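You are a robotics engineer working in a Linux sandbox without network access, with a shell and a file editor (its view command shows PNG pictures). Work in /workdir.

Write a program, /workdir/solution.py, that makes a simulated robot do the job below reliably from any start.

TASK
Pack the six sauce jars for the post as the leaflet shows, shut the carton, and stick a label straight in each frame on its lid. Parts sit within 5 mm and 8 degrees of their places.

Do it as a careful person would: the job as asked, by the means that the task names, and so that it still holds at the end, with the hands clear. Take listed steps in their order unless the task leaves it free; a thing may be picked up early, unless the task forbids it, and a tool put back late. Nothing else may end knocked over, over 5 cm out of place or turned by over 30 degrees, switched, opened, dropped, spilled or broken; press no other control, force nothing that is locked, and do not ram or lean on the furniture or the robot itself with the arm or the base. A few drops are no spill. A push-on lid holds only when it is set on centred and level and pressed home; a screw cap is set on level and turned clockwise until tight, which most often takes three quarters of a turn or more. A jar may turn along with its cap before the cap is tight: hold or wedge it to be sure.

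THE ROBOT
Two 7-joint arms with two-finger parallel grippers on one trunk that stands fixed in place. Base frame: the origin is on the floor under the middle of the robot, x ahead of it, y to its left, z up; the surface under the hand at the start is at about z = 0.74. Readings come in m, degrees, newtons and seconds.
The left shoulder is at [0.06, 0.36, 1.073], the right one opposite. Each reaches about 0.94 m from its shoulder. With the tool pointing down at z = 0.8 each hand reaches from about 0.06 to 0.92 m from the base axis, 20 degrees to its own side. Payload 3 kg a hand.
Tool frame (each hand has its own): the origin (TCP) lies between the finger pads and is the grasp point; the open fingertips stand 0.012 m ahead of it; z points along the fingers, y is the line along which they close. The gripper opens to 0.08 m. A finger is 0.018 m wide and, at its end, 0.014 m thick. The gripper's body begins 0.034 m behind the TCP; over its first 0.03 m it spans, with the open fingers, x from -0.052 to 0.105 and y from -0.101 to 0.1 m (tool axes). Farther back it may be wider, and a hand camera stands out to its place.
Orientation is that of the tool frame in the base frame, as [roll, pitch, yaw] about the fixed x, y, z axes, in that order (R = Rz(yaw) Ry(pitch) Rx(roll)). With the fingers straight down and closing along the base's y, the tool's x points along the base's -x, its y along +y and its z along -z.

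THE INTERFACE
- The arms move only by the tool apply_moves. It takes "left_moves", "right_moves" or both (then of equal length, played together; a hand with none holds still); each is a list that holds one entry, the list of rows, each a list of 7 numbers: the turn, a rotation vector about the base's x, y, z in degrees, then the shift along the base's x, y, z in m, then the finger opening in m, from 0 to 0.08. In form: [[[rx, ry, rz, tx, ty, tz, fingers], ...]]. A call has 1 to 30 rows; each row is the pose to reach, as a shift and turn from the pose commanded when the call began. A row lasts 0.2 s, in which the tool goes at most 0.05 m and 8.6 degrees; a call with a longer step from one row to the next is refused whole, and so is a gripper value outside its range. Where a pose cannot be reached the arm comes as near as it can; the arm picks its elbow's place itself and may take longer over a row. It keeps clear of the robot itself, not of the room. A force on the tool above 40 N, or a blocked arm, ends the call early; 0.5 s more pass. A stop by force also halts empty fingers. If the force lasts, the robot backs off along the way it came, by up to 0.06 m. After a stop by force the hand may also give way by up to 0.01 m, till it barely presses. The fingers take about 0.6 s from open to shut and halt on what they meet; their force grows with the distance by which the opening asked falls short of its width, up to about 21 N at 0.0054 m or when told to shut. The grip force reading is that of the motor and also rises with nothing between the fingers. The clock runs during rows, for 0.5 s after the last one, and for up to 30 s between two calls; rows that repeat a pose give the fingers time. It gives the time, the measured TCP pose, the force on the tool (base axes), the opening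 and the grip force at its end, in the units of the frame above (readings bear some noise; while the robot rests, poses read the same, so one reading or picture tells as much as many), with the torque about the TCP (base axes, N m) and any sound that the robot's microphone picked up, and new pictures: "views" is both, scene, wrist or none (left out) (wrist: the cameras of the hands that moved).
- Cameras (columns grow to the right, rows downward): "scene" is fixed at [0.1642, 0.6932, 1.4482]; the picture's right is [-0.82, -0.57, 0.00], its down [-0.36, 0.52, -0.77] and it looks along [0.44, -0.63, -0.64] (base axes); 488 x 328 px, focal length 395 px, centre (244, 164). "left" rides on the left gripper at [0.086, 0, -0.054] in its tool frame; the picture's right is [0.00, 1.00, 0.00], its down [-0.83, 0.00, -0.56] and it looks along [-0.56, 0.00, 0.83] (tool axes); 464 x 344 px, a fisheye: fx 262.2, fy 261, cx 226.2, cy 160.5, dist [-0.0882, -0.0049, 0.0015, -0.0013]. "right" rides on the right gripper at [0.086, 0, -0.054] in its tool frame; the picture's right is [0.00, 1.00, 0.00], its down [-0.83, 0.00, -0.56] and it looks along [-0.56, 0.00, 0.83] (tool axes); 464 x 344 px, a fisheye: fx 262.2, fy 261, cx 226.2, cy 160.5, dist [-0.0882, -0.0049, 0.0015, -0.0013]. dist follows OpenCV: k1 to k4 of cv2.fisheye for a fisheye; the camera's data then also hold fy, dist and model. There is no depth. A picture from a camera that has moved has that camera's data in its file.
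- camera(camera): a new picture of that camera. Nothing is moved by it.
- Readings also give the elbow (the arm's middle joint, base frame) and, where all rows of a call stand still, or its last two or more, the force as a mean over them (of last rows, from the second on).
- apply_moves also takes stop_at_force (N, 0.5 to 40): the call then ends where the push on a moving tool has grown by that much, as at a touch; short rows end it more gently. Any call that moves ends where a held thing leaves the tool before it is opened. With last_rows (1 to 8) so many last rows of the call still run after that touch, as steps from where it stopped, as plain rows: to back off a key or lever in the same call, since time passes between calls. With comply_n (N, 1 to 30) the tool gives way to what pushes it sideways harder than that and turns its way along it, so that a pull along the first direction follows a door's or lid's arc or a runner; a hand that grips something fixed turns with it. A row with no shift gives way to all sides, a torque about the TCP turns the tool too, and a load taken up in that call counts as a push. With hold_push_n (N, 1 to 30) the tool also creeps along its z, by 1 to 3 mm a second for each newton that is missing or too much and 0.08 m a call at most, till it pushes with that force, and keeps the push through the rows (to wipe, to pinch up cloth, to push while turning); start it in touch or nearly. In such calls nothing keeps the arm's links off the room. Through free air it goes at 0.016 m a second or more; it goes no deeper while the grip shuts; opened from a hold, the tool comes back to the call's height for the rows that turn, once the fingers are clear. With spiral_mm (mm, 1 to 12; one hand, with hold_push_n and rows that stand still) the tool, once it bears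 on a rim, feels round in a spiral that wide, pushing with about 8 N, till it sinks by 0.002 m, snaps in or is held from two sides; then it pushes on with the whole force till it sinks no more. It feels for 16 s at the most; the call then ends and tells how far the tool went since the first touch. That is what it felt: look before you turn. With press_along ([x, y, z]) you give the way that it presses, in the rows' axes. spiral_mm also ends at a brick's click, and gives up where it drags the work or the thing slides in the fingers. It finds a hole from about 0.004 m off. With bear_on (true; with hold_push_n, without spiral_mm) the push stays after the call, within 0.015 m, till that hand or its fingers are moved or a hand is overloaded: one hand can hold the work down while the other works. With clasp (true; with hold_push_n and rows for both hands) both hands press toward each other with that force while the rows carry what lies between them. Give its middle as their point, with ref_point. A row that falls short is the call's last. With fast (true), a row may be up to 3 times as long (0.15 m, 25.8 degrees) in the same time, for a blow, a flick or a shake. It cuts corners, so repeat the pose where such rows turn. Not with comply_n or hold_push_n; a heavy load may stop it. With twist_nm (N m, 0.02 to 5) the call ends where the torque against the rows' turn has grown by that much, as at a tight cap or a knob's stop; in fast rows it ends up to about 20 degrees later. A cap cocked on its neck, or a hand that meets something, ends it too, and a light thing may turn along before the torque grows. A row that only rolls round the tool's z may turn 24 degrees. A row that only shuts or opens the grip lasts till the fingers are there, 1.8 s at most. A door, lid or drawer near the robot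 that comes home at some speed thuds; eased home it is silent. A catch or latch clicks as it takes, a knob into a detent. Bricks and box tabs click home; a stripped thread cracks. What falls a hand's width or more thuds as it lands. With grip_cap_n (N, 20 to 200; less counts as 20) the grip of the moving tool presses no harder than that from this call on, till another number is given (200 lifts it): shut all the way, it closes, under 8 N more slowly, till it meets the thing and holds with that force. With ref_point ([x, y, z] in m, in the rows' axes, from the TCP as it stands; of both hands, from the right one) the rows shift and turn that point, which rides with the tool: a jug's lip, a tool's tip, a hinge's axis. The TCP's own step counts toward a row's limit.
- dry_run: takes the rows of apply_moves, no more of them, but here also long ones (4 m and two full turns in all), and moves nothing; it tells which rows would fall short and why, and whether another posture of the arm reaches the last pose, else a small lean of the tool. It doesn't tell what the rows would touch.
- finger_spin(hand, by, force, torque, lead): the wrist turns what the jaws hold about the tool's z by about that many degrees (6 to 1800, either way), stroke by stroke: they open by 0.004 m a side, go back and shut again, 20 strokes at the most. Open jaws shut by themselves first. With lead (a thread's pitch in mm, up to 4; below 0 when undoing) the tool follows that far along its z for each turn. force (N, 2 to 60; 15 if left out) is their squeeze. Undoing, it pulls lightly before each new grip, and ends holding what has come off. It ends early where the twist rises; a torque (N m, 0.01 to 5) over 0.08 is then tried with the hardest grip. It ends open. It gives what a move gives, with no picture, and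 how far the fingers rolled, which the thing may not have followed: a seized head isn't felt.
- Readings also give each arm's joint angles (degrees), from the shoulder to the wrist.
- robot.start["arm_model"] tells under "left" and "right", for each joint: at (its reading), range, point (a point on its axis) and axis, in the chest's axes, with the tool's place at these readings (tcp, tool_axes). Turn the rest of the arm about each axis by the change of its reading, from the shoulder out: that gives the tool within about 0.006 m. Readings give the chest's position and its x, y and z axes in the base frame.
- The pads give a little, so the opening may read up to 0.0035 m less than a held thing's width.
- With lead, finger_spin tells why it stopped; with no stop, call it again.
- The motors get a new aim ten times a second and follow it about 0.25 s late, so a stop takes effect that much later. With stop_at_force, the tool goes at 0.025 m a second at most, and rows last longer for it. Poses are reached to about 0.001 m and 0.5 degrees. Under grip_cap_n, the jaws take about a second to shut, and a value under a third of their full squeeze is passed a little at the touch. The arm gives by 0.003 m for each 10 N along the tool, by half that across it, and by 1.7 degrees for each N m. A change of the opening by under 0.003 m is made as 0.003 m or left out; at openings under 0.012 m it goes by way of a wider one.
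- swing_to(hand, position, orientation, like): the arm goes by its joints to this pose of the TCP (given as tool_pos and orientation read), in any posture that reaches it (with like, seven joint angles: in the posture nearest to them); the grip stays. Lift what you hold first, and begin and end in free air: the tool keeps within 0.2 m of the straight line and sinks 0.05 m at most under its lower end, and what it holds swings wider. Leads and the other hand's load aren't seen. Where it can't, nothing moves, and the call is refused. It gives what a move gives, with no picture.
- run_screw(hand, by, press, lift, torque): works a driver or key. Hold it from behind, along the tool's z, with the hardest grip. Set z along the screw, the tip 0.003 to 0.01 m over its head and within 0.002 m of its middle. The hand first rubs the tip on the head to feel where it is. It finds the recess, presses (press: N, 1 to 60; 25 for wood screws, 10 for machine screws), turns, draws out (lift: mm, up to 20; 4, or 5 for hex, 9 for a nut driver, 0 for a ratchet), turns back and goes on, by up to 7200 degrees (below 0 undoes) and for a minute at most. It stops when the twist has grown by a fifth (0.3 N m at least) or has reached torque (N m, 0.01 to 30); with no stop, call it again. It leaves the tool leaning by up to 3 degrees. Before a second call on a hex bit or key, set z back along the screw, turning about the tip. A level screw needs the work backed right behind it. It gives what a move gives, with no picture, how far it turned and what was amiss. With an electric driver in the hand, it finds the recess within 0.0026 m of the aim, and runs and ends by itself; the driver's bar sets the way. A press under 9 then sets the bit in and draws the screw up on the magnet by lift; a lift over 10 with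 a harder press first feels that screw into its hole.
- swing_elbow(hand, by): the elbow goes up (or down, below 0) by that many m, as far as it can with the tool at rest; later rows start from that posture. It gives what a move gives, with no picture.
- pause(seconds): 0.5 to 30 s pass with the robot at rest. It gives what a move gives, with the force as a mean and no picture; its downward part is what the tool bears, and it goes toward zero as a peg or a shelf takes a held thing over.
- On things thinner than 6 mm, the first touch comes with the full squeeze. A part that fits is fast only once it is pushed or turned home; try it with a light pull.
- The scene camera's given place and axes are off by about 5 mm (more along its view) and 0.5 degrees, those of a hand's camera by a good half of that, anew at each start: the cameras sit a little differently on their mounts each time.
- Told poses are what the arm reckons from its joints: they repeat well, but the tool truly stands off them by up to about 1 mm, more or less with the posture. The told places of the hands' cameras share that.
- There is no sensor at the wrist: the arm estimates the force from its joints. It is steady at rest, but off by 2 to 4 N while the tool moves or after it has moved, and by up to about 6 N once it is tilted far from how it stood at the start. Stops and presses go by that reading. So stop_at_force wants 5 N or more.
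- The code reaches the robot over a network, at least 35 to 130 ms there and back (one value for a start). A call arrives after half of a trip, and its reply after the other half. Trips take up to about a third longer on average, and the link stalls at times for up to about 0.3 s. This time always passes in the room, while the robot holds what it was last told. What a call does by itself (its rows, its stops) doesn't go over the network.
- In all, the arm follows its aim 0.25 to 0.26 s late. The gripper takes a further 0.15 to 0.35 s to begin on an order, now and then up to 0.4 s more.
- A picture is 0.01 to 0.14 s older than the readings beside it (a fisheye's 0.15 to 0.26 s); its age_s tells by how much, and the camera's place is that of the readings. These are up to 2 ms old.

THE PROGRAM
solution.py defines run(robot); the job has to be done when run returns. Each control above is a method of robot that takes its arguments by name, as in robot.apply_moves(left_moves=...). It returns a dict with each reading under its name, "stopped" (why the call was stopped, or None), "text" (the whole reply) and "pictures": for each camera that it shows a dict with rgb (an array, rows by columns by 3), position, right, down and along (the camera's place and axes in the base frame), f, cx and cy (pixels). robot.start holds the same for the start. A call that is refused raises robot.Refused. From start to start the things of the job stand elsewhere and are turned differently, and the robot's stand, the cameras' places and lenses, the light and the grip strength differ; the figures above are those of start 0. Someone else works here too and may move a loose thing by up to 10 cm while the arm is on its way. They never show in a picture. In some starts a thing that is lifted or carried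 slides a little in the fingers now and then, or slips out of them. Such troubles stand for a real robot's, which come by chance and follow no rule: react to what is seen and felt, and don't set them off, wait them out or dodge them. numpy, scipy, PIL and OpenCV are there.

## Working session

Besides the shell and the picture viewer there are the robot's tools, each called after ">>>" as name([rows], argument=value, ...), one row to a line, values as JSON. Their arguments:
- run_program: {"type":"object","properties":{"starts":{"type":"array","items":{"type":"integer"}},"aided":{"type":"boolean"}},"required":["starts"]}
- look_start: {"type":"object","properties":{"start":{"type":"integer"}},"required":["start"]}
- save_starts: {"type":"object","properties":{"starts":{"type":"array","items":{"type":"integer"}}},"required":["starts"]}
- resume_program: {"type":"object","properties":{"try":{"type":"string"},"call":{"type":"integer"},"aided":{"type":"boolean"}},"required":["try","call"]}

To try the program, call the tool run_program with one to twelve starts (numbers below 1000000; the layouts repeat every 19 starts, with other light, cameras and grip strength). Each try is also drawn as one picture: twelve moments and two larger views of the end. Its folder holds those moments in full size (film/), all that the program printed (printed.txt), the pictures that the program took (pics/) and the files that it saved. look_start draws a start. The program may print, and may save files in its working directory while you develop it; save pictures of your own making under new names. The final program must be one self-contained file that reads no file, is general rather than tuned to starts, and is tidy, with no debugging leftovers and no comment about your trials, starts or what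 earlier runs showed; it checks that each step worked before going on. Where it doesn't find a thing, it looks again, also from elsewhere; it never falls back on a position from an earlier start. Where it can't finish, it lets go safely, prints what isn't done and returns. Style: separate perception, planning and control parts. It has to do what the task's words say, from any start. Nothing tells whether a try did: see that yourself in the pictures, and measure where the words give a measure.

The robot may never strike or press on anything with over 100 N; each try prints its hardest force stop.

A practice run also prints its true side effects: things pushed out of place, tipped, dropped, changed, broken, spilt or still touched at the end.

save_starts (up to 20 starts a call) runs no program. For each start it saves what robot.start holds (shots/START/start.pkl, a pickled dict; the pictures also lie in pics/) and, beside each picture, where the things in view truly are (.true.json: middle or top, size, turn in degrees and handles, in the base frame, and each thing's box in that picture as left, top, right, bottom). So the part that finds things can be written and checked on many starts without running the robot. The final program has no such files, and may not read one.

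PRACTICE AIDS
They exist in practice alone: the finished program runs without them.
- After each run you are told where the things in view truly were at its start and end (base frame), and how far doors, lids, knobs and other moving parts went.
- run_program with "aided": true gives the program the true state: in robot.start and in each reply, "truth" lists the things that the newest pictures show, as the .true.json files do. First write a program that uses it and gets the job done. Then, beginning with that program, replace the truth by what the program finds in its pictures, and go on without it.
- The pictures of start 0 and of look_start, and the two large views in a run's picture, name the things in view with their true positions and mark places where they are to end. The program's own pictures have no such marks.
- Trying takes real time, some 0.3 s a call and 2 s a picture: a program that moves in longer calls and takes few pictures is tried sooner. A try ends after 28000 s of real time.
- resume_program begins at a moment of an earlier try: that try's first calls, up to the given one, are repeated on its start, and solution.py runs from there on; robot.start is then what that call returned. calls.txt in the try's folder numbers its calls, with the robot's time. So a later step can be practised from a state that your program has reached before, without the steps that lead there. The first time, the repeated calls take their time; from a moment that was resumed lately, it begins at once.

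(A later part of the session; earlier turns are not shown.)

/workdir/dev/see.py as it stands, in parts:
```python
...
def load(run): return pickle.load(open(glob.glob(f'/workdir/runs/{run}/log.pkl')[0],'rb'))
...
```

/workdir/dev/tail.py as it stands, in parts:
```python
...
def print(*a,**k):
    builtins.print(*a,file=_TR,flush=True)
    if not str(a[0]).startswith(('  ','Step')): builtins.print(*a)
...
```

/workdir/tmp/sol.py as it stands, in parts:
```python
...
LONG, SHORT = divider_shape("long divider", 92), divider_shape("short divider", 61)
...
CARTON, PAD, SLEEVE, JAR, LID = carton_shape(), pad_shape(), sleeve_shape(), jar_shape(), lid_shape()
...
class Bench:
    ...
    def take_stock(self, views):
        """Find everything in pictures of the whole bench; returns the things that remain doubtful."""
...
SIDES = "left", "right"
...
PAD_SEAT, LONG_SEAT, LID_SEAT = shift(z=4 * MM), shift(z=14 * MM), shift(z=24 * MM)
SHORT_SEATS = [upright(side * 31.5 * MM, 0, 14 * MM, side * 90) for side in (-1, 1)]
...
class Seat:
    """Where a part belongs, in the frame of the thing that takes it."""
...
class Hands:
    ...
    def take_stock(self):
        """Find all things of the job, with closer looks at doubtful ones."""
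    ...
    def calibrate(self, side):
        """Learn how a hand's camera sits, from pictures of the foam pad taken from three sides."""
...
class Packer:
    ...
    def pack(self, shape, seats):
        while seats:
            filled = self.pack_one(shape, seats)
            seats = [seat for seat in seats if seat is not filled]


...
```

```bash
cd /workdir && head -c 6000 runs/050_start210/calls.txt; echo; wc -l runs/050_start210/calls.txt; ls runs/050_start210/pics | head -30; cat dev/xl.py; cat dev/tail.py
```

```text
1 2.2 s apply_moves
2 4.9 s apply_moves
3 5.0 s camera
4 7.2 s apply_moves
5 7.3 s camera
6 9.7 s apply_moves
7 9.8 s camera
8 13.0 s apply_moves
9 14.2 s apply_moves
10 17.1 s apply_moves
11 17.2 s camera
12 19.8 s apply_moves
13 19.9 s camera
14 22.3 s apply_moves
15 22.3 s camera
16 40.5 s apply_moves
17 40.5 s camera
18 43.4 s apply_moves
19 43.4 s camera
20 46.3 s apply_moves
21 46.4 s camera
22 51.5 s apply_moves
23 52.7 s apply_moves
24 57.9 s apply_moves
25 58.0 s camera
26 61.2 s apply_moves
27 61.2 s camera
28 64.1 s apply_moves
29 64.1 s camera
30 68.5 s apply_moves
31 68.6 s camera
32 69.9 s apply_moves
33 74.0 s apply_moves
34 74.1 s camera
35 76.7 s apply_moves
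36 78.8 s apply_moves
37 79.3 s apply_moves
38 80.3 s apply_moves
39 81.2 s apply_moves
40 83.2 s apply_moves
41 87.8 s apply_moves
42 89.0 s apply_moves
43 92.4 s apply_moves
44 92.4 s camera
45 92.5 s camera
46 95.3 s apply_moves
47 95.3 s camera
48 95.4 s camera
49 101.7 s apply_moves
50 103.0 s apply_moves
51 105.6 s apply_moves
52 105.7 s camera
53 105.8 s camera
54 110.1 s apply_moves
55 113.9 s apply_moves
56 114.0 s camera
57 115.5 s apply_moves
58 118.7 s apply_moves
59 118.7 s camera
60 121.3 s apply_moves
61 122.5 s apply_moves
62 123.5 s apply_moves
63 125.4 s apply_moves
64 130.2 s apply_moves
65 131.4 s apply_moves
66 135.8 s apply_moves
67 135.8 s camera
68 136.0 s camera
69 138.5 s apply_moves
70 138.5 s camera
71 138.6 s camera
72 145.8 s apply_moves
73 146.6 s apply_moves
74 147.9 s apply_moves
75 150.5 s apply_moves
76 150.5 s camera
77 150.6 s camera
78 155.9 s apply_moves
79 159.4 s apply_moves
80 159.5 s camera
81 160.9 s apply_moves
82 164.3 s apply_moves
83 164.3 s camera
84 166.9 s apply_moves
85 168.3 s apply_moves
86 169.3 s apply_moves
87 171.2 s apply_moves
88 175.8 s apply_moves
89 177.1 s apply_moves
90 181.0 s apply_moves
91 181.1 s camera
92 181.2 s camera
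93 184.0 s apply_moves
94 184.1 s camera
95 184.1 s camera
96 191.0 s apply_moves
97 192.2 s apply_moves
98 193.3 s apply_moves
99 195.9 s apply_moves
100 196.0 s camera
101 196.1 s camera
102 200.7 s apply_moves
103 203.7 s apply_moves
104 203.7 s camera
105 205.0 s apply_moves
106 208.4 s apply_moves
107 208.5 s camera
108 211.1 s apply_moves
109 212.4 s apply_moves
110 213.4 s apply_moves
111 215.3 s apply_moves
112 219.3 s apply_moves
113 220.5 s apply_moves
114 224.9 s apply_moves
115 225.0 s camera
116 225.1 s camera
117 228.0 s apply_moves
118 228.0 s camera
119 228.1 s camera
120 231.2 s apply_moves
121 231.2 s camera
122 231.3 s camera
123 234.4 s apply_moves
124 234.4 s camera
125 234.7 s camera
126 237.6 s apply_moves
127 237.7 s camera
128 237.8 s camera
129 241.0 s apply_moves
130 242.9 s apply_moves
131 244.3 s apply_moves
132 245.0 s apply_moves
133 246.4 s apply_moves
134 247.9 s apply_moves
135 248.8 s apply_moves
136 250.2 s apply_moves
137 251.7 s apply_moves
138 252.5 s apply_moves
139 253.8 s apply_moves
140 255.4 s apply_moves
141 256.2 s apply_moves
142 257.7 s apply_moves
143 259.3 s apply_moves
144 260.2 s apply_moves
145 261.6 s apply_moves
146 262.9 s apply_moves
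147 263.7 s apply_moves
148 265.2 s apply_moves
149 266.8 s apply_moves
150 267.6 s apply_moves
151 269.1 s apply_moves
152 270.7 s apply_moves
153 271.4 s apply_moves
154 273.0 s apply_moves
155 274.1 s apply_moves
156 274.9 s apply_moves
157 276.5 s apply_moves
158 278.0 s apply_moves
159 278.8 s apply_moves
160 280.3 s apply_moves
161 281.5 s apply_moves
162 285.5 s apply_moves
163 290.3 s apply_moves
164 293.6 s apply_moves
165 294.9 s apply_moves
166 297.7 s apply_moves
167 302.3 s apply_moves
168 303.5 s apply_moves
169 308.9 s apply_moves
170 308.9 s camera
171 310.2 s apply_moves
172 313.6 s apply_moves
173 313.6 s camera
174 316.3 s apply_moves
175 317.6 s apply_moves
176 318.6 s apply_moves
177 320.5 s apply_moves
178 324.5 s apply_moves
179 325.8 s apply_moves
180 329.4 s apply_moves
181 329.5 s camera
182 329.6 s camera
183 332.2 s apply_moves
184 332.2 s camera
185 332.3 s camera
186 339.4 s apply_moves
187 340.5 s apply_moves
188 341.9 s apply_moves
189 344.5 s apply_moves
190 344.5 s camera
191 344.6 s camera
192 351.8 s apply_moves
193 354.0 s apply_moves
194 354.0 s camera
195 356.6 s apply_moves
196 359.6 s apply_moves
197 359.7 s camera
198 362.4 s apply_moves
199 364.4 s apply_moves
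200 365.3 s apply_moves
201 367.3 s apply_moves
202 372.4 s apply_moves
203 372.4 s camera
204 374.8 s apply_moves
205 374.9 s camera
206 379.4 s apply_moves
207 380.8 s apply_moves
208 383.3 s apply_moves
209 383.4 s camera
210 389.4 s apply_moves
211 389.4 s camera
212 391.9 s apply_moves
213 394.8 s apply_moves
214 394.9 s camera
215 397.6 s apply_moves
216 399.8 s apply_moves
217 400.8 s apply_moves
218 401.7 s apply_moves
219 403.7 s apply_moves
220 408.2 s apply_moves
221 408.2 s camera
222 410.6 s apply_moves
223 410.7 s camera
224 415.3 s apply_moves
225 416.8 s apply_moves
226 419.4 s apply_moves
227 419.4 s camera
228 425.3 s apply_moves
229 425.4 s camera
230 427.9 s apply_moves
231 430.9 s apply_moves
232 430.9 s camera
233 433.7 s apply_moves
234 435.9 s apply_moves
235 436.8 s apply_moves
236 438.8 s apply_moves
237 443.1 s apply_moves
238 443.1 s camera
239 445.6 s apply_moves
240 445.6 s camera
241 450.2 s apply_moves
242 451.4 s apply_moves
243 454.0 s apply_moves
244 454.0 s camera
245 465.1 s apply_moves
246 465.2 s camera
247 469.4 s apply_moves
248 472.3 s apply_moves
249 472.4 s camera
250 475.1 s apply_moves
251 477.0 s apply_moves
252 478.0 s apply_moves
253 479.1 s apply_moves
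254 481.0 s apply_moves
255 486.6 s apply_moves
256 486.6 s camera
257 489.2 s apply_moves
258 489.2 s camera
259 491.4 s apply_moves
260 491.4 s camera
261 493.4 s apply_moves
262 493.4 s camera
263 495.4 s apply_moves
264 495.5 s camera
265 497.4 s apply_moves
266 497.5 s camera
267 499.7 s apply_moves
268 499.8 s camera
269 501.9 s apply_moves
270 502.0 s camera
271 504.2 s apply_moves
272 505.7 s apply_moves
273 507.1 s apply_moves
274 510.5 s appl
591 runs/050_start210/calls.txt
000_left.json
000_left.png
000_right.json
000_right.png
000_scene.json
000_scene.png
003_left.json
003_left.png
006_left.json
006_left.png
008_left.json
008_left.png
013_right.json
013_right.png
016_right.json
016_right.png
018_right.json
018_right.png
021_right.json
021_right.png
023_right.json
023_right.png
026_right.json
026_right.png
032_left.json
032_left.png
034_left.json
034_left.png
037_left.json
037_left.png


def leaflet_steps(hands, flaws):
    bench, packer, labeller = hands.bench, Packer(hands), Labeller(hands)
    yield "finding the things"
    hands.take_stock()
    for side in reversed(SIDES):
        hands.calibrate(side)
    yield "the lid"
    packer.pack(LID, [Seat(bench.parcel, LID_SEAT)])
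    for shape, offset in LABEL_FRAMES:
        yield f"the {shape.name}"
        if not labeller.stick(shape, Seat(bench.parcel, offset)):
            flaws.append(f"the {shape.name} is not seen straight in its frame")


# ---- development logging ----
import pickle, time, sys, warnings
warnings.simplefilter('ignore')
import builtins
_TR=open('trace.txt','w')
def print(*a,**k):
    builtins.print(*a,file=_TR,flush=True)
    if not str(a[0]).startswith(('  ','Step')): builtins.print(*a)
_LOG=[]; _T={'t':0.0,'truth':{}}
def _desc(T):
    e=Rotation.from_matrix(T[:3,:3]).as_euler('xyz',degrees=True)
    return '[%.1f %.1f %.1f | %.1f %.1f %.1f]'%(*(T[:3,3]*1000),*e)
def _caller(n=2):
    f=sys._getframe(n); out=[]
    while f and len(out)<3:
        if not f.f_code.co_name.startswith(('_','<')): out.append(f.f_code.co_name)
        f=f.f_back
    return '<'.join(out)
_play0=Arm._play
def _play(self,poses,openings,**kw):
    rb=self.robot; box={}
    class R:
        Refused=rb.Refused
        def apply_moves(s,**k):
            box['r']=rb.apply_moves(**k); _T['n']=_T.get('n',0)+1; return box['r']
    self.robot=R()
    try: _play0(self,poses,openings,**kw)
    finally:
        self.robot=rb
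        if 'r' in box:
            r=box['r']; s=self.side; _T['t']=r['t']
            extra=[l[:170] for l in r['text'].split('\n') if l and not l.startswith(('left_','right_','t:','chest','stops so far','truth','left joints allow','right joints allow'))]
            print(f"  #{_T['n']} t{r['t']} {s[0]} {_caller()} n{len(poses)} {_desc(self.pose)} e{np.round((self.pose[:3,3]-poses[-1][:3,3])*1000,1).tolist()} F{r[s+'_wrist_force']} op{self.opening} gf{self.squeeze} el{np.round(self.joints).astype(int).tolist()} {extra or ''}")
Arm._play=_play
_look0=Arm.look
def _look(self):
    r=self.robot.camera(camera=self.side); _T['n']=_T.get('n',0)+1
    v=View(r['pictures'][self.side],self.pose,self.opening,self.mount); v.index=len(_LOG)
    P=_T.get('packer')
    _LOG.append((_caller(),self.side,r['pictures'][self.side],self.pose,self.opening,self.mount.pose.copy(),[(t.shape.name,t.pose.copy(),None if not t.held_look else np.abs(t.look.points[:,1]).max()/np.abs(t.shape.points[:,1]).max()) for t in P.bench.things],r.get('truth')))
    if r.get('truth'): _T['truth']=r['truth']
    print(f"  #{_T['n']} PIC {v.index} {self.side[0]} {_caller()}")
    return v
Arm.look=_look
def _true(thing):
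    name={'carton':'jar carton','lid':'carton lid'}.get(thing.shape.name,thing.shape.name)
    c=[t for t in _T['truth'] or [] if t['name']==name and 'centre' in t and len(thing.shape.hull)]
    if not c: return ''
    mid=apply(thing.pose,[0,0,{'lid':0.051}.get(thing.shape.name,thing.shape.hull[:,2].max()/2)])
    t=min(c,key=lambda t:np.linalg.norm(np.array(t['centre'])-mid))
    return ' TRUE-est %s yaw %.1f'%(np.round((np.array(t['centre'])-mid)*1000,1).tolist(),wrap(t.get('yaw',0)-yaw_of(thing.pose),180) if thing.shape.period else 0)
def _wrap(name):
    f=getattr(Bench,name)
    def g(self,thing,*a,**k):
        before=thing.pose.copy(); r=f(self,thing,*a,**k)
        if _caller().startswith('review') and r and flat_distance(before,thing.pose)<0.005: return r
        for t in [thing]+([a[0]] if name=='fit_pair' else []):
            print(f"    {name} {t.shape.name} -> {r} sup {t.support:.2f}/{t.marks_seen} {_desc(t.pose)}"+(f" moved {_desc(inverse(before)@t.pose)}" if t is thing else '')+_true(t))
        return r
    setattr(Bench,name,g)
for _n in ('confirm','search','fit_pair'): _wrap(_n)
_misfit0=misfit
def misfit(shape,pose,wanted):
    r=_misfit0(shape,pose,wanted); print(f"    misfit {shape.name} {_caller()} aside {r[0]*1000:.1f} high {r[1]*1000:.1f} lean {r[2]:.1f} {_desc(inverse(wanted)@pose)}"); return r
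_init0=Hands.__init__
def _init(self,*a): _init0(self,*a); _T['packer']=self
Hands.__init__=_init
_cal0=Hands.calibrate
def _cal(self,side):
    if side=='right':
        for t in self.bench.things: print('    stock',t.shape.name,f'{t.support:.2f}',_desc(t.pose))
    _cal0(self,side); print('    mount',side,_desc(self.arms[side].mount.pose),self.bench.one(PAD).support)
Hands.calibrate=_cal
def _state(P):
    th=P.bench.things
    return dict(things=[(t.shape.name,t.pose,t.level) for t in th],packed={th.index(t):o for t,o in P.bench.packed.items()},spots=P.bench.spots,
                arms={s:(a.mount.pose,a.aim,a.asked) for s,a in P.arms.items()},busy=P.busy.side)
_STATES={}
def _mark(cls,name):
    f=getattr(cls,name)
    def g(self,*a,**k):
        _STATES[_T.get('n',0)]=(name,a[0].name,_state(self.hands)); print(f"  STATE after call {_T.get('n',0)}: {name} {a[0].name}")
        return f(self,*a,**k)
    setattr(cls,name,g)
_mark(Packer,'pack_one'); _mark(Labeller,'stick')
_held0=Bench.fit_held
def _held(self,thing,base,views,tool,pinch,*a):
    r=_held0(self,thing,base,views,tool,pinch,*a); print(f"    slide {thing.shape.name} {_desc(inverse(tool)@thing.pose@inverse(pinch))}"); return r
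Bench.fit_held=_held
_run0=run
def run(robot):
    np.set_printoptions(legacy='1.25',suppress=True)
    try: _run0(robot)
    except Exception:
        import traceback; print(traceback.format_exc()[-900:])
    finally: pickle.dump(_LOG,open('log.pkl','wb')); pickle.dump(_STATES,open('states.pkl','wb')); print('cpu',time.process_time())
```

```bash
cd /workdir && ls runs/050_start210/film; cat dev/build.sh; cat > dev/xd.py <<'EOF'


def leaflet_steps(hands, flaws):
    bench, packer = hands.bench, Packer(hands)
    yield "finding the things"
    hands.take_stock()
    for side in reversed(SIDES):
        hands.calibrate(side)
    for step, shape, offsets in (("the foam pad", PAD, [PAD_SEAT]), ("the long divider", LONG, [LONG_SEAT]),
                                 ("the short dividers", SHORT, SHORT_SEATS)):
        yield step
        packer.pack(shape, [Seat(bench.parcel, offset) for offset in offsets])
EOF
for r in runs/050_start*; do echo $r $(grep -c Setback $r/printed.txt) $(tail -1 $r/calls.txt); done; cat runs/050_start222/printed.txt; grep -v -E "apply_moves$|camera$" runs/050_start2*/calls.txt | head -20
```

```text
00_0s.png
01_52s.png
02_89s.png
03_136s.png
04_204s.png
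05_285s.png
06_400s.png
07_560s.png
08_769s.png
09_904s.png
10_1058s.png
11_1213s.png
#!/bin/bash
cd /workdir
cat dev/p0_geom.py dev/p1_view.py dev/p2_things.py dev/p2b_bench.py dev/p3_plan.py dev/p4_control.py dev/p5_job.py > tmp/sol.py
for f in "$@"; do cat dev/$f.py >> tmp/sol.py; done
python3 -c "compile(open('tmp/sol.py').read(),'s','exec')" && cp tmp/sol.py solution.py && wc -l solution.py
runs/050_start209 0 460 1009.6 s apply_moves
runs/050_start210 14 591 1213.0 s swing_to
runs/050_start212 0 465 1009.7 s apply_moves
runs/050_start214 2 484 1087.0 s apply_moves
runs/050_start215 0 462 973.0 s apply_moves
runs/050_start216 3 499 1133.3 s apply_moves
runs/050_start217 0 481 1077.8 s apply_moves
runs/050_start219 0 468 1044.2 s apply_moves
runs/050_start220 1 470 1005.2 s apply_moves
runs/050_start222 1 476 1065.2 s apply_moves
runs/050_start224 0 468 1034.5 s apply_moves
runs/050_start226 0 459 990.9 s apply_moves
Step: finding the things.
Step: the foam pad.
Step: the long divider.
Step: the short dividers.
Step: the net sleeves.
Setback: the net sleeve is no longer under the hand.
Step: the jars.
Step: the lid.
Step: the address label.
Step: the fragile label.
The parcel is packed, shut and labelled.
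runs/050_start210/calls.txt:591 1213.0 s swing_to
runs/050_start214/calls.txt:106 226.7 s swing_to
runs/050_start219/calls.txt:338 776.0 s swing_to
```

```bash
cd /workdir && python3 - <<'EOF'
import glob, json, os
from PIL import Image
import numpy as np
for r in sorted(glob.glob('runs/050_start*')):
    fs=sorted(glob.glob(r+'/film/*.png'))
    print(r,[os.path.basename(f) for f in fs[6:]], Image.open(fs[0]).size)
print(json.load(open('runs/050_start210/pics/003_left.json')).keys())
EOF
dev/build.sh xd tail
```

```text
runs/050_start209 ['06_319s.png', '07_397s.png', '08_575s.png', '09_800s.png', '10_893s.png', '11_1010s.png'] (640, 400)
runs/050_start210 ['06_400s.png', '07_560s.png', '08_769s.png', '09_904s.png', '10_1058s.png', '11_1213s.png'] (640, 400)
runs/050_start212 ['06_302s.png', '07_421s.png', '08_599s.png', '09_791s.png', '10_881s.png', '11_1010s.png'] (640, 400)
runs/050_start214 ['06_308s.png', '07_437s.png', '08_619s.png', '09_844s.png', '10_941s.png', '11_1087s.png'] (640, 400)
runs/050_start215 ['06_313s.png', '07_390s.png', '08_546s.png', '09_769s.png', '10_856s.png', '11_973s.png'] (640, 400)
runs/050_start216 ['06_359s.png', '07_503s.png', '08_726s.png', '09_867s.png', '10_1019s.png', '11_1133s.png'] (640, 400)
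runs/050_start217 ['06_352s.png', '07_494s.png', '08_681s.png', '09_800s.png', '10_935s.png', '11_1078s.png'] (640, 400)
runs/050_start219 ['06_337s.png', '07_470s.png', '08_669s.png', '09_792s.png', '10_924s.png', '11_1044s.png'] (640, 400)
runs/050_start220 ['06_333s.png', '07_416s.png', '08_581s.png', '09_799s.png', '10_892s.png', '11_1005s.png'] (640, 400)
runs/050_start222 ['06_342s.png', '07_475s.png', '08_671s.png', '09_785s.png', '10_919s.png', '11_1065s.png'] (640, 400)
runs/050_start224 ['06_313s.png', '07_439s.png', '08_621s.png', '09_834s.png', '10_929s.png', '11_1035s.png'] (640, 400)
runs/050_start226 ['06_287s.png', '07_402s.png', '08_514s.png', '09_719s.png', '10_846s.png', '11_991s.png'] (640, 400)
dict_keys(['position', 'right', 'down', 'along', 'f', 'cx', 'cy', 'fy', 'dist', 'model', 'age_s'])
2162 solution.py
```

>>> run_program(starts=[210], aided=true)

```text
start 210: the program ran to its end; ended at 313 s after 168 calls; force stops 0; side effects: none; picture: runs/051_start210/film.png
truly, at the start (base frame, m): jar carton middle [0.665, -0.011, 0.763], turned -1.0 degrees; foam pad middle [0.472, -0.018, 0.745], turned 100.0 degrees; long divider middle [0.555, 0.205, 0.764], turned -87.0 degrees; short divider middle [0.513, 0.202, 0.764], turned -87.0 degrees; short divider middle [0.471, 0.2, 0.764], turned -87.0 degrees; net sleeve middle [0.477, -0.163, 0.764], turned 79.0 degrees; sauce jar middle [0.648, -0.286, 0.775], turned -92.0 degrees; net sleeve middle [0.446, -0.24, 0.764], turned -178.0 degrees; sauce jar middle [0.752, -0.244, 0.775], turned 94.0 degrees; net sleeve middle [0.464, -0.327, 0.764], turned 130.0 degrees; sauce jar middle [0.657, -0.366, 0.775], turned -43.0 degrees; net sleeve middle [0.737,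 -0.135, 0.764], turned 167.0 degrees; sauce jar middle [0.651, -0.212, 0.775], turned 140.0 degrees; net sleeve middle [0.568, -0.251, 0.764], turned 180.0 degrees; sauce jar middle [0.867, -0.311, 0.775], turned 71.0 degrees; net sleeve middle [0.548, -0.339, 0.764], turned 172.0 degrees
truly, at the end (base frame, m): jar carton middle [0.662, -0.008, 0.763], turned -1.0 degrees; foam pad middle [0.662, -0.008, 0.749], turned 180.0 degrees; long divider middle [0.661, -0.008, 0.771], turned -1.0 degrees; short divider middle [0.692, -0.009, 0.771], turned -91.0 degrees; short divider middle [0.47, 0.199, 0.764], turned -87.0 degrees; net sleeve middle [0.477, -0.163, 0.764], turned 79.0 degrees; sauce jar middle [0.648, -0.286, 0.775], turned -92.0 degrees; net sleeve middle [0.446, -0.24, 0.764], turned -178.0 degrees; sauce jar middle [0.752, -0.244, 0.775], turned 94.0 degrees; net sleeve middle [0.464, -0.327, 0.764], turned 130.0 degrees; sauce jar middle [0.657, -0.366, 0.775], turned -43.0 degrees; net sleeve middle [0.737, -0.135, 0.764], turned 167.0 degrees; sauce jar middle [0.651, -0.212, 0.775], turned 140.0 degrees; net sleeve middle [0.568, -0.251, 0.764], turned 180.0 degrees; sauce jar middle [0.867, -0.311, 0.775], turned 71.0 degrees; net sleeve middle [0.548, -0.339, 0.764], turned 172.0 degrees
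Setback: a pose was out of reach.
Setback: a pose was out of reach.
Setback: a pose was out of reach.
Setback: a pose was out of reach.
Setback: a pose was out of reach.
Setback: a pose was out of reach.
Setback: a pose was out of reach.
Setback: a pose was out of reach.
Setback: a pose was out of reach.
Setback: a pose was out of reach.
Setback: a pose was out of reach.
Setback: a pose was out of reach.
Not done: the short dividers and what follows, as the short divider could not be put in its place.
cpu 34.97663786
```

```bash
cd /workdir && cp tmp/final_v2.py solution.py && n=$(grep -n -m1 "out of reach" runs/051_start210/trace.txt | cut -d: -f1); sed -n "$((n-32)),$((n+14))p" runs/051_start210/trace.txt | cut -c1-520; echo ....; tail -32 runs/051_start210/trace.txt | cut -c1-420
```

```text
  #115 t233.7 r move<travel<post_watcher n19 [515.9 -232.7 937.8 | 179.6 36.9 -120.2] e[-0.2, -0.3, -0.0] F[0.5, 0.9, 1.1] op0.0801 gf0.1 el[-24, -4, 38, 149, 77, 29, -114] 
  #116 PIC 40 l views<locate_parcel<aim
  #117 PIC 41 r watch<views<locate_parcel
    confirm carton -> True sup 0.79/297 [661.4 -8.4 740.0 | 0.0 -0.0 179.4] moved [-0.3 -0.3 -0.0 | 0.0 -0.0 0.1] TRUE-est [0.6, 0.4, -0.0] yaw -0.4
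    fit_pair short divider -> True sup 0.68/78 [629.6 -8.1 819.6 | 0.0 -0.6 -90.9] moved [-0.1 -0.0 -0.6 | 0.0 -0.7 -0.1] TRUE-est [0.4, 0.9, 0.4] yaw -0.1
    fit_pair carton -> True sup 0.79/299 [661.4 -8.4 740.0 | 0.0 -0.0 179.4] TRUE-est [0.6, 0.4, -0.0] yaw -0.4
    slide short divider [0.5 -0.0 0.3 | -0.0 -0.7 0.1]
    misfit short divider aim<insert<pack_one aside 0.6 high 26.2 lean 0.6 [0.1 -0.3 25.6 | 0.0 -0.6 -0.3]
  #118 t237.0 l move<aim<insert n8 [629.2 -36.4 824.3 | 179.6 -0.7 89.2] e[-0.5, 0.2, 0.0] F[-0.5, -2.3, -1.6] op0.0024 gf33.1 el[33, 44, 2, 92, -4, 45, -54] 
  #119 PIC 42 l views<locate_parcel<aim
  #120 PIC 43 r watch<views<locate_parcel
    confirm carton -> True sup 0.78/275 [661.4 -8.5 740.0 | 0.0 -0.0 179.4] moved [0.0 0.1 -0.0 | 0.0 -0.0 0.0] TRUE-est [0.6, 0.5, -0.0] yaw -0.4
    fit_pair short divider -> True sup 0.62/82 [629.9 -14.9 784.1 | 0.4 -12.8 -90.8] moved [7.0 0.1 -9.9 | -0.0 -12.8 0.2] TRUE-est [0.2, 4.2, 10.3] yaw -0.2
    fit_pair carton -> True sup 0.78/272 [661.3 -8.5 740.0 | 0.0 -0.0 179.4] TRUE-est [0.7, 0.5, -0.0] yaw -0.4
    slide short divider [0.8 0.1 4.7 | 0.0 -13.5 -0.1]
    misfit short divider aim<insert<pack_one aside 8.3 high 3.6 lean 12.8 [6.7 0.1 -9.9 | 0.4 -12.8 -0.3]
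  #121 t240.7 l move<aim<insert n10 [629.6 -38.0 827.9 | 179.8 -13.6 89.3] e[0.2, 0.0, -0.5] F[-0.5, -0.4, 0.8] op0.0024 gf32.8 el[39, 48, -3, 82, -11, 59, -47] 
  #122 PIC 44 l views<locate_parcel<aim
  #123 PIC 45 r watch<views<locate_parcel
    confirm carton -> True sup 0.83/283 [661.2 -8.2 740.0 | 0.0 -0.0 179.4] moved [0.1 -0.3 0.0 | 0.0 0.0 -0.0] TRUE-est [0.8, 0.2, -0.0] yaw -0.4
    fit_pair short divider -> True sup 0.66/99 [629.8 -13.4 780.5 | 0.1 -14.7 -90.5] moved [5.3 -0.4 -13.0 | -0.1 -14.8 0.2] TRUE-est [0.2, 2.1, 25.1] yaw -0.5
    fit_pair carton -> True sup 0.84/284 [661.4 -8.2 740.0 | 0.0 -0.0 179.4] TRUE-est [0.6, 0.2, -0.0] yaw -0.4
    slide short divider [2.3 -0.2 12.2 | 0.2 -28.3 -0.4]
    misfit short divider aim<insert<pack_one aside 7.5 high 1.9 lean 14.7 [5.5 -0.1 -13.5 | 0.1 -14.7 0.1]
  #124 t244.7 l move<aim<insert n11 [630.0 -43.3 834.0 | 179.9 -28.2 89.1] e[0.3, 0.5, 0.4] F[0.1, -2.1, 0.4] op0.0024 gf32.9 el[45, 56, -7, 67, -16, 76, -44] 
  #125 PIC 46 l views<locate_parcel<aim
  #126 PIC 47 r watch<views<locate_parcel
    confirm carton -> True sup 0.86/275 [661.2 -8.1 740.0 | 0.0 -0.0 179.4] moved [0.2 -0.2 -0.0 | 0.0 -0.0 0.0] TRUE-est [0.8, 0.1, -0.0] yaw -0.4
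    fit_pair short divider -> True sup 0.70/102 [630.3 -13.6 776.0 | -0.1 -15.1 -90.4] moved [6.0 0.0 -18.3 | -0.1 -15.0 0.3] TRUE-est [0.6, -2.9, 43.6] yaw -0.6
    fit_pair carton -> True sup 0.85/274 [661.4 -8.1 740.0 | 0.0 -0.0 179.4] TRUE-est [0.6, 0.1, -0.0] yaw -0.4
    slide short divider [-1.0 0.0 24.1 | 0.5 -43.3 -0.8]
    misfit short divider aim<insert<pack_one aside 7.9 high -2.1 lean 15.1 [5.8 0.5 -18.0 | -0.1 -15.1 0.2]
  #127 t249.4 l move<aim<insert n10 [629.1 -49.6 839.6 | 179.8 -39.7 88.9] e[-0.2, 2.0, -2.6] F[0.0, -0.4, 0.0] op0.0024 gf33.7 el[25, 75, 48, 45, -70, 107, -33] ['left hand out of reach, approached as far as the arm can: row 8 (row 8: the arm would meet the other arm; short by 0.003 m and 4.0 degrees)']
Setback: a pose was out of reach.
  #128 t251.6 l move<back_off<recovering n8 [629.2 -49.8 865.5 | 179.8 -39.7 88.9] e[0.1, -0.2, 0.5] F[-0.3, -0.8, -0.4] op0.0024 gf32.3 el[25, 73, 48, 46, -69, 109, -34] 
  #129 t253.1 r move<back_off<recovering n4 [516.1 -232.6 948.1 | 179.6 36.9 -120.2] e[0.2, 0.1, 0.3] F[0.1, 0.3, 0.2] op0.0801 gf0.2 el[-24, -6, 37, 149, 76, 31, -112] 
  #130 t253.8 r move<travel<use n19 [516.0 -232.6 960.6 | 179.6 36.9 -120.2] e[96.0, 227.4, -79.4] F[-0.3, 0.7, -0.1] op0.0801 gf0.1 el[-24, -9, 37, 149, 74, 33, -110] ['right hand out of reach, approached as far as the arm can: row 1 (row 1: the arm would meet the other arm; short by 0.018 m and 0.0 degrees)']
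Setback: a pose was out of reach.
  #131 t255.4 l move<back_off<recovering n5 [629.3 -49.7 875.4 | 179.8 -39.7 88.9] e[0.1, 0.1, -0.1] F[2.0, -0.5, -1.3] op0.0024 gf33.5 el[25, 72, 48, 46, -68, 110, -34] 
  #132 t257.0 r move<back_off<recovering n5 [515.9 -232.5 969.5 | 179.6 36.9 -120.2] e[-0.1, 0.1, -1.1] F[0.1, 0.3, -0.6] op0.0801 gf0.1 el[-24, -10, 36, 149, 73, 34, -108] 
  #133 t257.7 r move<travel<use n18 [515.9 -232.5 969.4 | 179.6 36.9 -120.2] e[95.9, 227.5, -70.6] F[0.1, 0.2, -0.6] op0.0801 gf0.0 el[-24, -10, 36, 149, 73, 34, -108] ['right hand out of reach, approached as far as the arm can: row 1 (row 1: the arm would meet the other arm; short by 0.035 m and 0.0 degrees)']
Setback: a pose was out of reach.
  #134 t259.1 l move<back_off<recovering n4 [629.5 -49.8 885.4 | 179.8 -39.7 88.9] e[0.2, -0.1, 0.0] F[1.2, -0.7, -1.7] op0.0024 gf33.1 el[25, 71, 48, 46, -68, 110, -35] 
  #135 t260.6 r move<back_off<recovering n5 [515.8 -232.3 978.1 | 179.6 36.9 -120.2] e[-0.1, 0.2, -1.3] F[0.3, 0.7, -0.3] op0.0801 gf0.1 el[-24, -12, 36, 149, 72, 35, -106] 
  #136 t261.4 r move<travel<use n18 [515.7 -232.3 978.0 | 179.6 36.9 -120.2] e[95.7, 227.7, -62.0] F[0.2, 0.6, -0.1] op0.0801 gf0.0 el[-24, -12, 36, 149, 72, 35, -106] ['right hand out of reach, approached as far as the arm can: row 1 (row 1: the arm would meet the other arm; short by 0.03 m and 0.0 degrees)']
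Setback: a pose was out of reach.
  #137 t263.0 l move<back_off<recovering n5 [629.3 -49.9 895.7 | 179.8 -39.7 88.9] e[-0.2, -0.1, 0.3] F[-0.6, 0.0, -1.6] op0.0024 gf32.8 el[25, 70, 48, 46, -68, 111, -35] 
....
  #145 t272.9 r move<travel<use n17 [515.6 -232.1 1001.4 | 179.6 36.9 -120.2] e[95.6, 227.9, -38.6] F[0.7, 1.1, -0.7] op0.0801 gf0.0 el[-24, -16, 35, 149, 69, 38, -103] ['right hand out of reach, approached as far as the arm can: row 1 (row 1: the arm would meet the other arm; short by 0.036 m and 0.0 degrees)']
Setback: a pose was out of reach.
  #146 t274.3 l move<back_off<recovering n4 [630.4 -50.0 925.6 | 179.8 -39.7 88.9] e[0.1, 0.2, 0.0] F[-0.3, 0.3, -0.7] op0.0024 gf33.5 el[25, 70, 52, 44, -71, 114, -36] 
  #147 t275.4 r move<back_off<recovering n5 [515.7 -232.5 1007.9 | 179.6 36.9 -120.2] e[0.1, -0.4, -3.5] F[0.4, 1.2, -1.1] op0.0801 gf0.0 el[-24, -17, 35, 149, 68, 39, -102] ['right hand out of reach, approached as far as the arm can: row 3 (row 3: the arm would meet the other arm; short by 0.004 m and 0.0 degrees)']
  #148 t276.2 r move<travel<use n17 [515.7 -232.4 1007.8 | 179.6 36.9 -120.2] e[95.7, 227.6, -32.2] F[0.3, 1.2, -1.1] op0.0801 gf0.2 el[-24, -17, 35, 149, 68, 39, -102] ['right hand out of reach, approached as far as the arm can: row 1 (row 1: the arm would meet the other arm; short by 0.032 m and 0.0 degrees)']
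Setback: a pose was out of reach.
  #149 t277.8 l move<back_off<recovering n5 [630.4 -50.1 935.8 | 179.8 -39.7 88.9] e[0.0, -0.1, 0.2] F[0.4, 1.1, -0.7] op0.0024 gf32.8 el[25, 69, 52, 43, -71, 115, -37] 
  #150 t279.3 r move<back_off<recovering n5 [516.5 -232.8 1015.8 | 179.6 36.9 -120.2] e[0.8, -0.4, -2.0] F[0.3, 1.5, -0.9] op0.0801 gf0.1 el[-26, -18, 36, 148, 68, 41, -101] 
  #151 t280.1 r move<travel<use n17 [516.5 -232.8 1015.8 | 179.6 36.9 -120.2] e[96.5, 227.2, -24.2] F[0.4, 1.6, -0.9] op0.0801 gf0.0 el[-26, -18, 36, 148, 68, 41, -101] ['right hand out of reach, approached as far as the arm can: row 1 (row 1: the arm would meet the other arm; short by 0.023 m and 0.0 degrees)']
Setback: a pose was out of reach.
  #152 t281.6 l move<back_off<recovering n5 [630.1 -50.1 945.6 | 179.8 -39.7 88.9] e[-0.3, 0.0, -0.2] F[-1.6, -0.1, -2.1] op0.0024 gf33.1 el[26, 69, 52, 42, -70, 116, -38] 
  #153 t282.8 r move<back_off<recovering n5 [516.7 -232.6 1022.6 | 179.6 36.9 -120.1] e[0.2, 0.2, -3.2] F[0.3, 1.1, -0.1] op0.0801 gf0.0 el[-26, -19, 36, 148, 67, 42, -100] ['right hand out of reach, approached as far as the arm can: row 3 (row 3: the arm would meet the other arm; short by 0.003 m and 0.0 degrees)']
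  #154 t283.6 r move<travel<use n17 [516.7 -232.7 1022.4 | 179.6 36.9 -120.2] e[96.7, 227.3, -17.6] F[0.3, 1.2, -0.1] op0.0801 gf0.1 el[-26, -19, 36, 148, 67, 42, -100] ['right hand out of reach, approached as far as the arm can: row 1 (row 1: the arm would meet the other arm; short by 0.017 m and 0.0 degrees)']
Setback: a pose was out of reach.
  #155 t284.9 l move<back_off<recovering n4 [630.4 -50.0 955.4 | 179.8 -39.7 88.9] e[0.3, 0.1, -0.2] F[-0.7, 0.1, -0.4] op0.0024 gf33.5 el[26, 68, 51, 41, -70, 116, -38] 
  #156 t286.1 r move<back_off<recovering n5 [516.5 -232.8 1029.0 | 179.6 36.9 -120.2] e[-0.2, -0.1, -3.4] F[-0.8, 0.8, -0.5] op0.0801 gf0.0 el[-26, -20, 36, 148, 66, 43, -99] ['right hand out of reach, approached as far as the arm can: row 3 (row 3: the arm would meet the other arm; short by 0.003 m and 0.0 degrees)']
  #157 t286.9 r move<travel<use n17 [516.5 -232.8 1028.9 | 179.6 36.9 -120.2] e[96.5, 227.2, -11.1] F[-0.8, 0.7, -0.4] op0.0801 gf0.1 el[-26, -20, 36, 148, 66, 43, -99] ['right hand out of reach, approached as far as the arm can: row 1 (row 1: the arm would meet the other arm; short by 0.011 m and 0.0 degrees)']
Setback: a pose was out of reach.
  #158 t288.2 l move<back_off<recovering n4 [630.6 -49.9 965.0 | 179.8 -39.7 88.9] e[0.2, 0.1, -0.4] F[-0.6, -0.1, -1.5] op0.0024 gf32.9 el[26, 68, 51, 40, -70, 117, -39] 
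  #159 t289.4 r move<back_off<recovering n5 [516.2 -232.5 1035.6 | 179.6 36.9 -120.1] e[-0.3, 0.3, -3.3] F[-1.2, 0.9, -0.6] op0.0801 gf0.0 el[-26, -21, 35, 148, 66, 44, -98] ['right hand out of reach, approached as far as the arm can: row 3 (row 3: the arm would meet the other arm; short by 0.004 m and 0.0 degrees)']
  #160 t290.1 r move<travel<use n17 [516.2 -232.5 1035.4 | 179.6 36.9 -120.2] e[96.2, 227.5, -4.6] F[-1.2, 0.9, -0.5] op0.0801 gf0.0 el[-26, -21, 35, 148, 66, 44, -98] ['right hand out of reach, approached as far as the arm can: row 1 (row 1: the arm would meet the other arm; short by 0.004 m and 0.0 degrees)']
Setback: a pose was out of reach.
  #161 t291.5 l move<back_off<recovering n4 [630.4 -49.8 975.2 | 179.8 -39.7 88.9] e[-0.2, 0.1, 0.2] F[-0.2, 0.8, -0.7] op0.0024 gf33.1 el[27, 67, 51, 39, -70, 118, -40] 
  #162 t292.6 r move<back_off<recovering n5 [516.4 -232.8 1041.8 | 179.6 36.9 -120.2] e[0.2, -0.3, -3.6] F[-1.4, 0.8, -0.6] op0.0801 gf0.1 el[-26, -22, 35, 148, 65, 45, -97] ['right hand out of reach, approached as far as the arm can: row 3 (row 3: the arm would meet the other arm; short by 0.004 m and 0.0 degrees)']
  #163 t296.6 r move<travel<use n17 [419.6 -460.2 1039.8 | -179.9 0.0 -179.8] e[-0.4, -0.2, -0.2] F[0.0, 0.4, 0.8] op0.0801 gf0.0 el[-56, -37, 39, 151, 25, 61, -36] 
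  #164 t301.3 l move<travel<set_down n20 [471.1 171.1 827.3 | -179.6 0.0 93.3] e[-0.7, -0.0, 0.1] F[-0.5, -1.5, 0.4] op0.0024 gf32.9 el[-57, 55, 75, 140, -74, 55, -14] 
  #165 t304.6 l move<set_down<put_back n14 [472.4 170.8 777.4 | -179.6 0.0 93.3] e[0.6, -0.3, 1.2] F[0.3, 0.0, 0.7] op0.0024 gf33.0 el[-52, 58, 66, 137, -81, 52, -11] ["stopped in row 14 (left hand): the force on the tool changed by as much as was asked; the commanded pose now lies on the row's line, as far along as the tool got"]
  #166 t305.9 l set_fingers<let_go<set_down n2 [472.4 170.8 777.4 | -179.6 0.1 93.3] e[0.0, 0.0, 0.0] F[0.1, 0.1, 0.4] op0.0202 gf0.0 el[-52, 58, 66, 137, -81, 52, -11] 
  #167 t308.7 l move<set_down<put_back n11 [472.3 170.9 847.5 | -179.6 0.0 93.3] e[-0.1, 0.1, 0.1] F[0.2, -0.3, -0.7] op0.0202 gf0.0 el[-59, 54, 78, 140, -71, 56, -16] 
  #168 t313.1 l move<travel<use n19 [419.6 500.5 1040.2 | 179.9 0.2 180.0] e[-0.4, 0.5, 0.2] F[-2.3, -1.0, 0.5] op0.0797 gf0.0 el[-130, 62, 118, 146, -52, 81, 20] 
Not done: the short dividers and what follows, as the short divider could not be put in its place.
cpu 34.97663786
```

```bash
cd /workdir && cat dev/p2b_bench.py; python3 dev/see2.py 2 051_start210:40 051_start210:41 051_start210:42 051_start210:43; cat dev/see2.py
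```

```text
# ---------------------------------------------------------------------------
# Perception 3: what stands where
# ---------------------------------------------------------------------------

class Setback(Exception):
    """A step went wrong in a way that another try may mend."""


class Unfinished(Exception):
    """The job cannot be finished."""


SURE = 0.55             # share of a thing's marks that must lie on edges for it to count as seen
SURE_IN_HAND = 0.4      # less will do for a thing that the fingers feel
FEW_MARKS, MANY_MARKS = 12, 80
WIDE_FIT = (12, 8, 5, 3, 2, 1.5, 1.5)
PINCHED, ASKEW = spread(3, 0.4, 3, 0.3, 3, 0.4), spread(30, 30, 30, 20, 20, 20)
PERCHES = BENCH + np.array([0, 15, 32, 53, 66, 84]) * MM    # heights at which others may catch a falling thing
LEANS = [shift(z=25 * MM) @ turn(axis, 25) @ shift(z=-25 * MM) for axis in (0 * X, X, Y, -X, -Y)]
FOOTPRINTS = {LID: (110, 80), CARTON: (110, 80), SLEEVE: (27, 27), JAR: (25, 25), LONG: (92, 12), SHORT: (61, 12)}


def is_seen(thing):
    return thing.support >= (SURE_IN_HAND if thing.held_look else SURE) and thing.marks_seen >= FEW_MARKS


def facing_away(pose):
    """Of a pose and its half turn, the one whose y axis points away from the robot or to its right."""
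    return pose if abs(wrap(yaw_of(pose) + 110)) < 90 else pose @ turn(Z, 180)


def hand_as_thing(tool, opening):
    """A hand that blocks the other camera's sight."""
    shape = Shape("hand", 360)
    shape.boxes = hand_blocks(opening) + [(np.array([80, 0, -70]) * MM, np.array([30, 20, 32]) * MM)]
    return Thing(shape, tool)


class Bench:
    """The things in their last seen poses. A packed thing keeps its pose in the parcel's frame."""

    CENSUS = (LID, 1), (CARTON, 1), (PAD, 1), (RACK, 1), (FEEDER, 1), (LEAFLET, 1), (SLEEVE, 6), (JAR, 6)

    def __init__(self):
        self.things, self.packed = [], {}
        self.parcel = None      # the carton, and its lid once it is shut
        self.spots = []         # where parts stood, and may stand again

    def one(self, shape):
        return next(thing for thing in self.things if thing.shape is shape)

    def loose(self, shape):
        return [thing for thing in self.things if thing.shape is shape and thing not in self.packed]

    def besides(self, *excluded):
        return [thing for thing in self.things if thing not in excluded]

    def layout(self):
        return np.array([thing.pose for thing in self.things])

    def differs_from(self, layout):
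        """Whether any thing has been shifted or turned by more than a fit may err."""
        change = np.abs(self.layout() - layout)
        return change[:, :3, 3].max() > 3 * MM or change[:, :3, :3].max() > 0.04

    def mark_packed(self, thing):
        if thing.shape is LID:
            self.things, self.packed, self.parcel = self.besides(self.parcel, *self.packed), {}, thing
        else:
            self.packed[thing] = inverse(self.parcel.pose) @ thing.pose

    def _accept(self, thing, before):
        """Keep a newly fitted pose if the pictures bear it out; returns whether they do."""
        if not is_seen(thing):
            thing.pose = before
        elif thing in self.packed:
            self.mark_packed(thing)
        for part, offset in self.packed.items():
            part.pose = self.parcel.pose @ offset
        return is_seen(thing)

    def note_fall(self, thing, source):
        """Guess where a thing that slipped came to rest: back at its source, or on the bench below it."""
        near = flat_distance(thing.pose, source) < 0.03
        thing.pose = source if near else upright(*thing.place[:2], BENCH, yaw_of(thing.pose))

    def taken(self, place, seeker=None):
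        """Whether a place lies within a thing that is already known."""
        for thing in self.besides(seeker, *(self.packed if seeker is self.parcel else ())):
            local = apply(inverse(thing.pose), place)
            if (np.abs(local[:2]) < np.array(FOOTPRINTS.get(thing.shape, 0)) * MM).all():
                if -15 * MM < local[2] < thing.shape.height - 10 * MM:
                    return True
        return False

    def _best_matches(self, survey, shape, pattern, z, count, seeker=None, askew=False):
        """Things of a shape where a pattern of hues fits best, ranked by hues and edges together."""
        found = [(score, pose) for score, pose in survey.candidates(pattern, z, count + 30)
                 if not self.taken(pose[:3, 3], seeker)][:count + 2]
        ranked, others = [], self.besides(seeker)
        for score, pose in found:
            guesses = [Thing(shape, pose @ lean @ guess) for lean in LEANS[:None if askew else 1]
                       for guess in pattern.guesses]
            for keep in (4, 2, 1) if askew else (1,):
                for thing in guesses:
                    how = (ASKEW, others, WIDE_FIT) if askew else (in_own_axes(ON_BENCH, thing.pose), others)
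                    fit([thing], survey.views, *how)
                guesses = sorted(guesses, key=lambda thing: -thing.merit)[:keep]
            ranked.append((score + 0.5 * guesses[0].support, guesses[0]))
        return [thing for _, thing in sorted(ranked, key=lambda pair: -pair[0])[:count]]

    def take_stock(self, views):
        """Find everything in pictures of the whole bench; returns the things that remain doubtful."""
        self.things = []
        survey = Survey(views, *BENCH_AREA)
        for shape, count in self.CENSUS:
            if shape is LEAFLET:
                self.things.append(Thing(shape, survey.candidates(shape, BENCH, 1, np.arange(-150.0, -29, 3))[0][1]))
            else:
                self.things += self._best_matches(survey, shape, shape, BENCH, count)
            if shape is PAD:
                fit(self.things, views, mounts=list({view.mount: None for view in views}))
                survey = Survey(views, *BENCH_AREA)
        doubtful = [thing for thing in self.things if thing.shape is not LEAFLET and not is_seen(thing)]
        self.parcel = self.one(CARTON)
        for thing in self.parcel, self.one(LID):
            thing.pose = facing_away(thing.pose)
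        self.spots = [thing.pose for thing in self.things if thing.shape in (PAD, SLEEVE, JAR)]
        for holder, slots in (RACK, RACK_SLOTS), (FEEDER, FEEDER_SPOTS):
            self.things += [Thing(shape, self.one(holder).pose @ shift(*np.array(offset) * MM))
                            for shape, offset in slots]
        return doubtful

    def confirm(self, thing, views):
        """Refine a thing's pose; if the pictures do not bear it out, leave it as it was."""
        before = thing.pose
        guesses = [shift(x * MM, y * MM) @ before for x, y in itertools.product((0, -4, 4, -8, 8), repeat=2)]
        fit_from(guesses, [thing], views, in_own_axes(ON_BENCH, before), self.things)
        return self._accept(thing, before)

    def search(self, thing, views, radius, askew=False):
        """Look for a thing within a radius of its last place: upright or fallen, or else askew on other things."""
        shape, before, middle = thing.shape, thing.pose, thing.place[:2]
        survey = Survey(views, np.maximum(middle - radius, BENCH_AREA[0]), np.minimum(middle + radius, BENCH_AREA[1]))
        matches = [match for pattern in (shape, shape.fallen) if pattern for z in (PERCHES if askew else [thing.level])
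                   for match in self._best_matches(survey, shape, pattern, z, 1, thing, askew)
                   if is_seen(match) and not self.taken(match.middle, thing)]
        if askew:       # with so much freedom, a few marks fit almost anywhere
            matches = [match for match in matches if match.marks_seen >= MANY_MARKS]
        if not matches:
            return False
        match = max(matches, key=lambda match: match.merit)
        flipped = shape.period == 180 and match.pose[:3, 0] @ before[:3, 0] < 0     # its front stays its front
        thing.pose = match.pose @ turn(Z, 180 * flipped)
        thing.support, thing.marks_seen = match.support, match.marks_seen
        return self._accept(thing, before)

    def fit_pair(self, thing, base, views, guesses, freedom):
        """Fit a thing together with what it goes into; returns whether the thing is seen."""
        before = thing.pose, base.pose
        fit_from(guesses, [thing, base], views, [freedom, spread(3, 3, 0, 0, 0, 2)], self.things)
        self._accept(base, before[1])
        return self._accept(thing, before[0])

    def fit_held(self, thing, base, views, tool, pinch, slides=(0, 3, 6, 9)):
        """A held thing can only slide and swing between the finger pads, from the pose in which it was pinched."""
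        x, _, z, _, swing, _ = twist_of(inverse(tool) @ thing.pose @ inverse(pinch))
        guesses = [tool @ shift(x + along * MM, 0, z + out * MM) @ turn(Y, np.degrees(swing) + more) @ pinch
                   for out, along, more in itertools.product(slides, (0, -4, 4), (0, -3, 3, -7, 7, -12, 12))]
        return self.fit_pair(thing, base, views, guesses, in_own_axes(PINCHED, pinch))

    def fit_seated(self, thing, base, views):
        """A thing that was let go at its seat may stand higher there, or be caught by one end."""
        half, heights = thing.shape.hull[:, 0].max(), (0, 4, 9, 15, 22, 32)
        guesses = [thing.pose @ shift(z=(left + right) / 2 * MM) @ turn(Y, np.degrees((left - right) * MM / 2 / half))
                   for left, right in itertools.product(heights, heights)]
        return self.fit_pair(thing, base, views, guesses, spread(2, 2, 1.5, 1.5, 1.5, 1.5))

    def review(self, views, place):
        """Refine the loose things round a place; returns those that are gone from the pictures."""
        missing = []
        for thing in self.besides(*self.packed):
            if thing.shape in (CARTON, LID, PAD, SLEEVE, JAR) and 0 < np.linalg.norm(thing.place - place) < 0.2:
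                if not self.confirm(thing, views) and thing.marks_seen > 40 and thing.support < 0.3:
                    missing.append(thing)
        return missing
# see2.py scale RUN:idx[-+] ...
exec(open('dev/see.py').read().split("if __name__")[0])
sc=float(sys.argv[1]); ims=[]; C={}
for a in sys.argv[2:]:
    run,a=a.split(':'); run=run if '_' in run else '046_start'+run
    L=C.setdefault(run,None) or load(run); C[run]=L
    i=int(a.rstrip('+-')); v=view_at(L,i); ths=[] if a.endswith('-') else things_at(L,min(i+a.count('+'),len(L)-1))
    im=draw(v,[t for t in ths if len(t.shape.points) and t.shape in (JAR,SLEEVE)],ths,scale=2,crop=False)
    im=cv2.resize(im,None,fx=sc/2,fy=sc/2,interpolation=cv2.INTER_AREA)
    cv2.putText(im,f'{run} {i} {L[i][0]} {L[i][1][0]}',(5,16),0,0.5,(0,255,255),1); ims.append(im)
sheet(ims,'tmp/a.png',1900)
```

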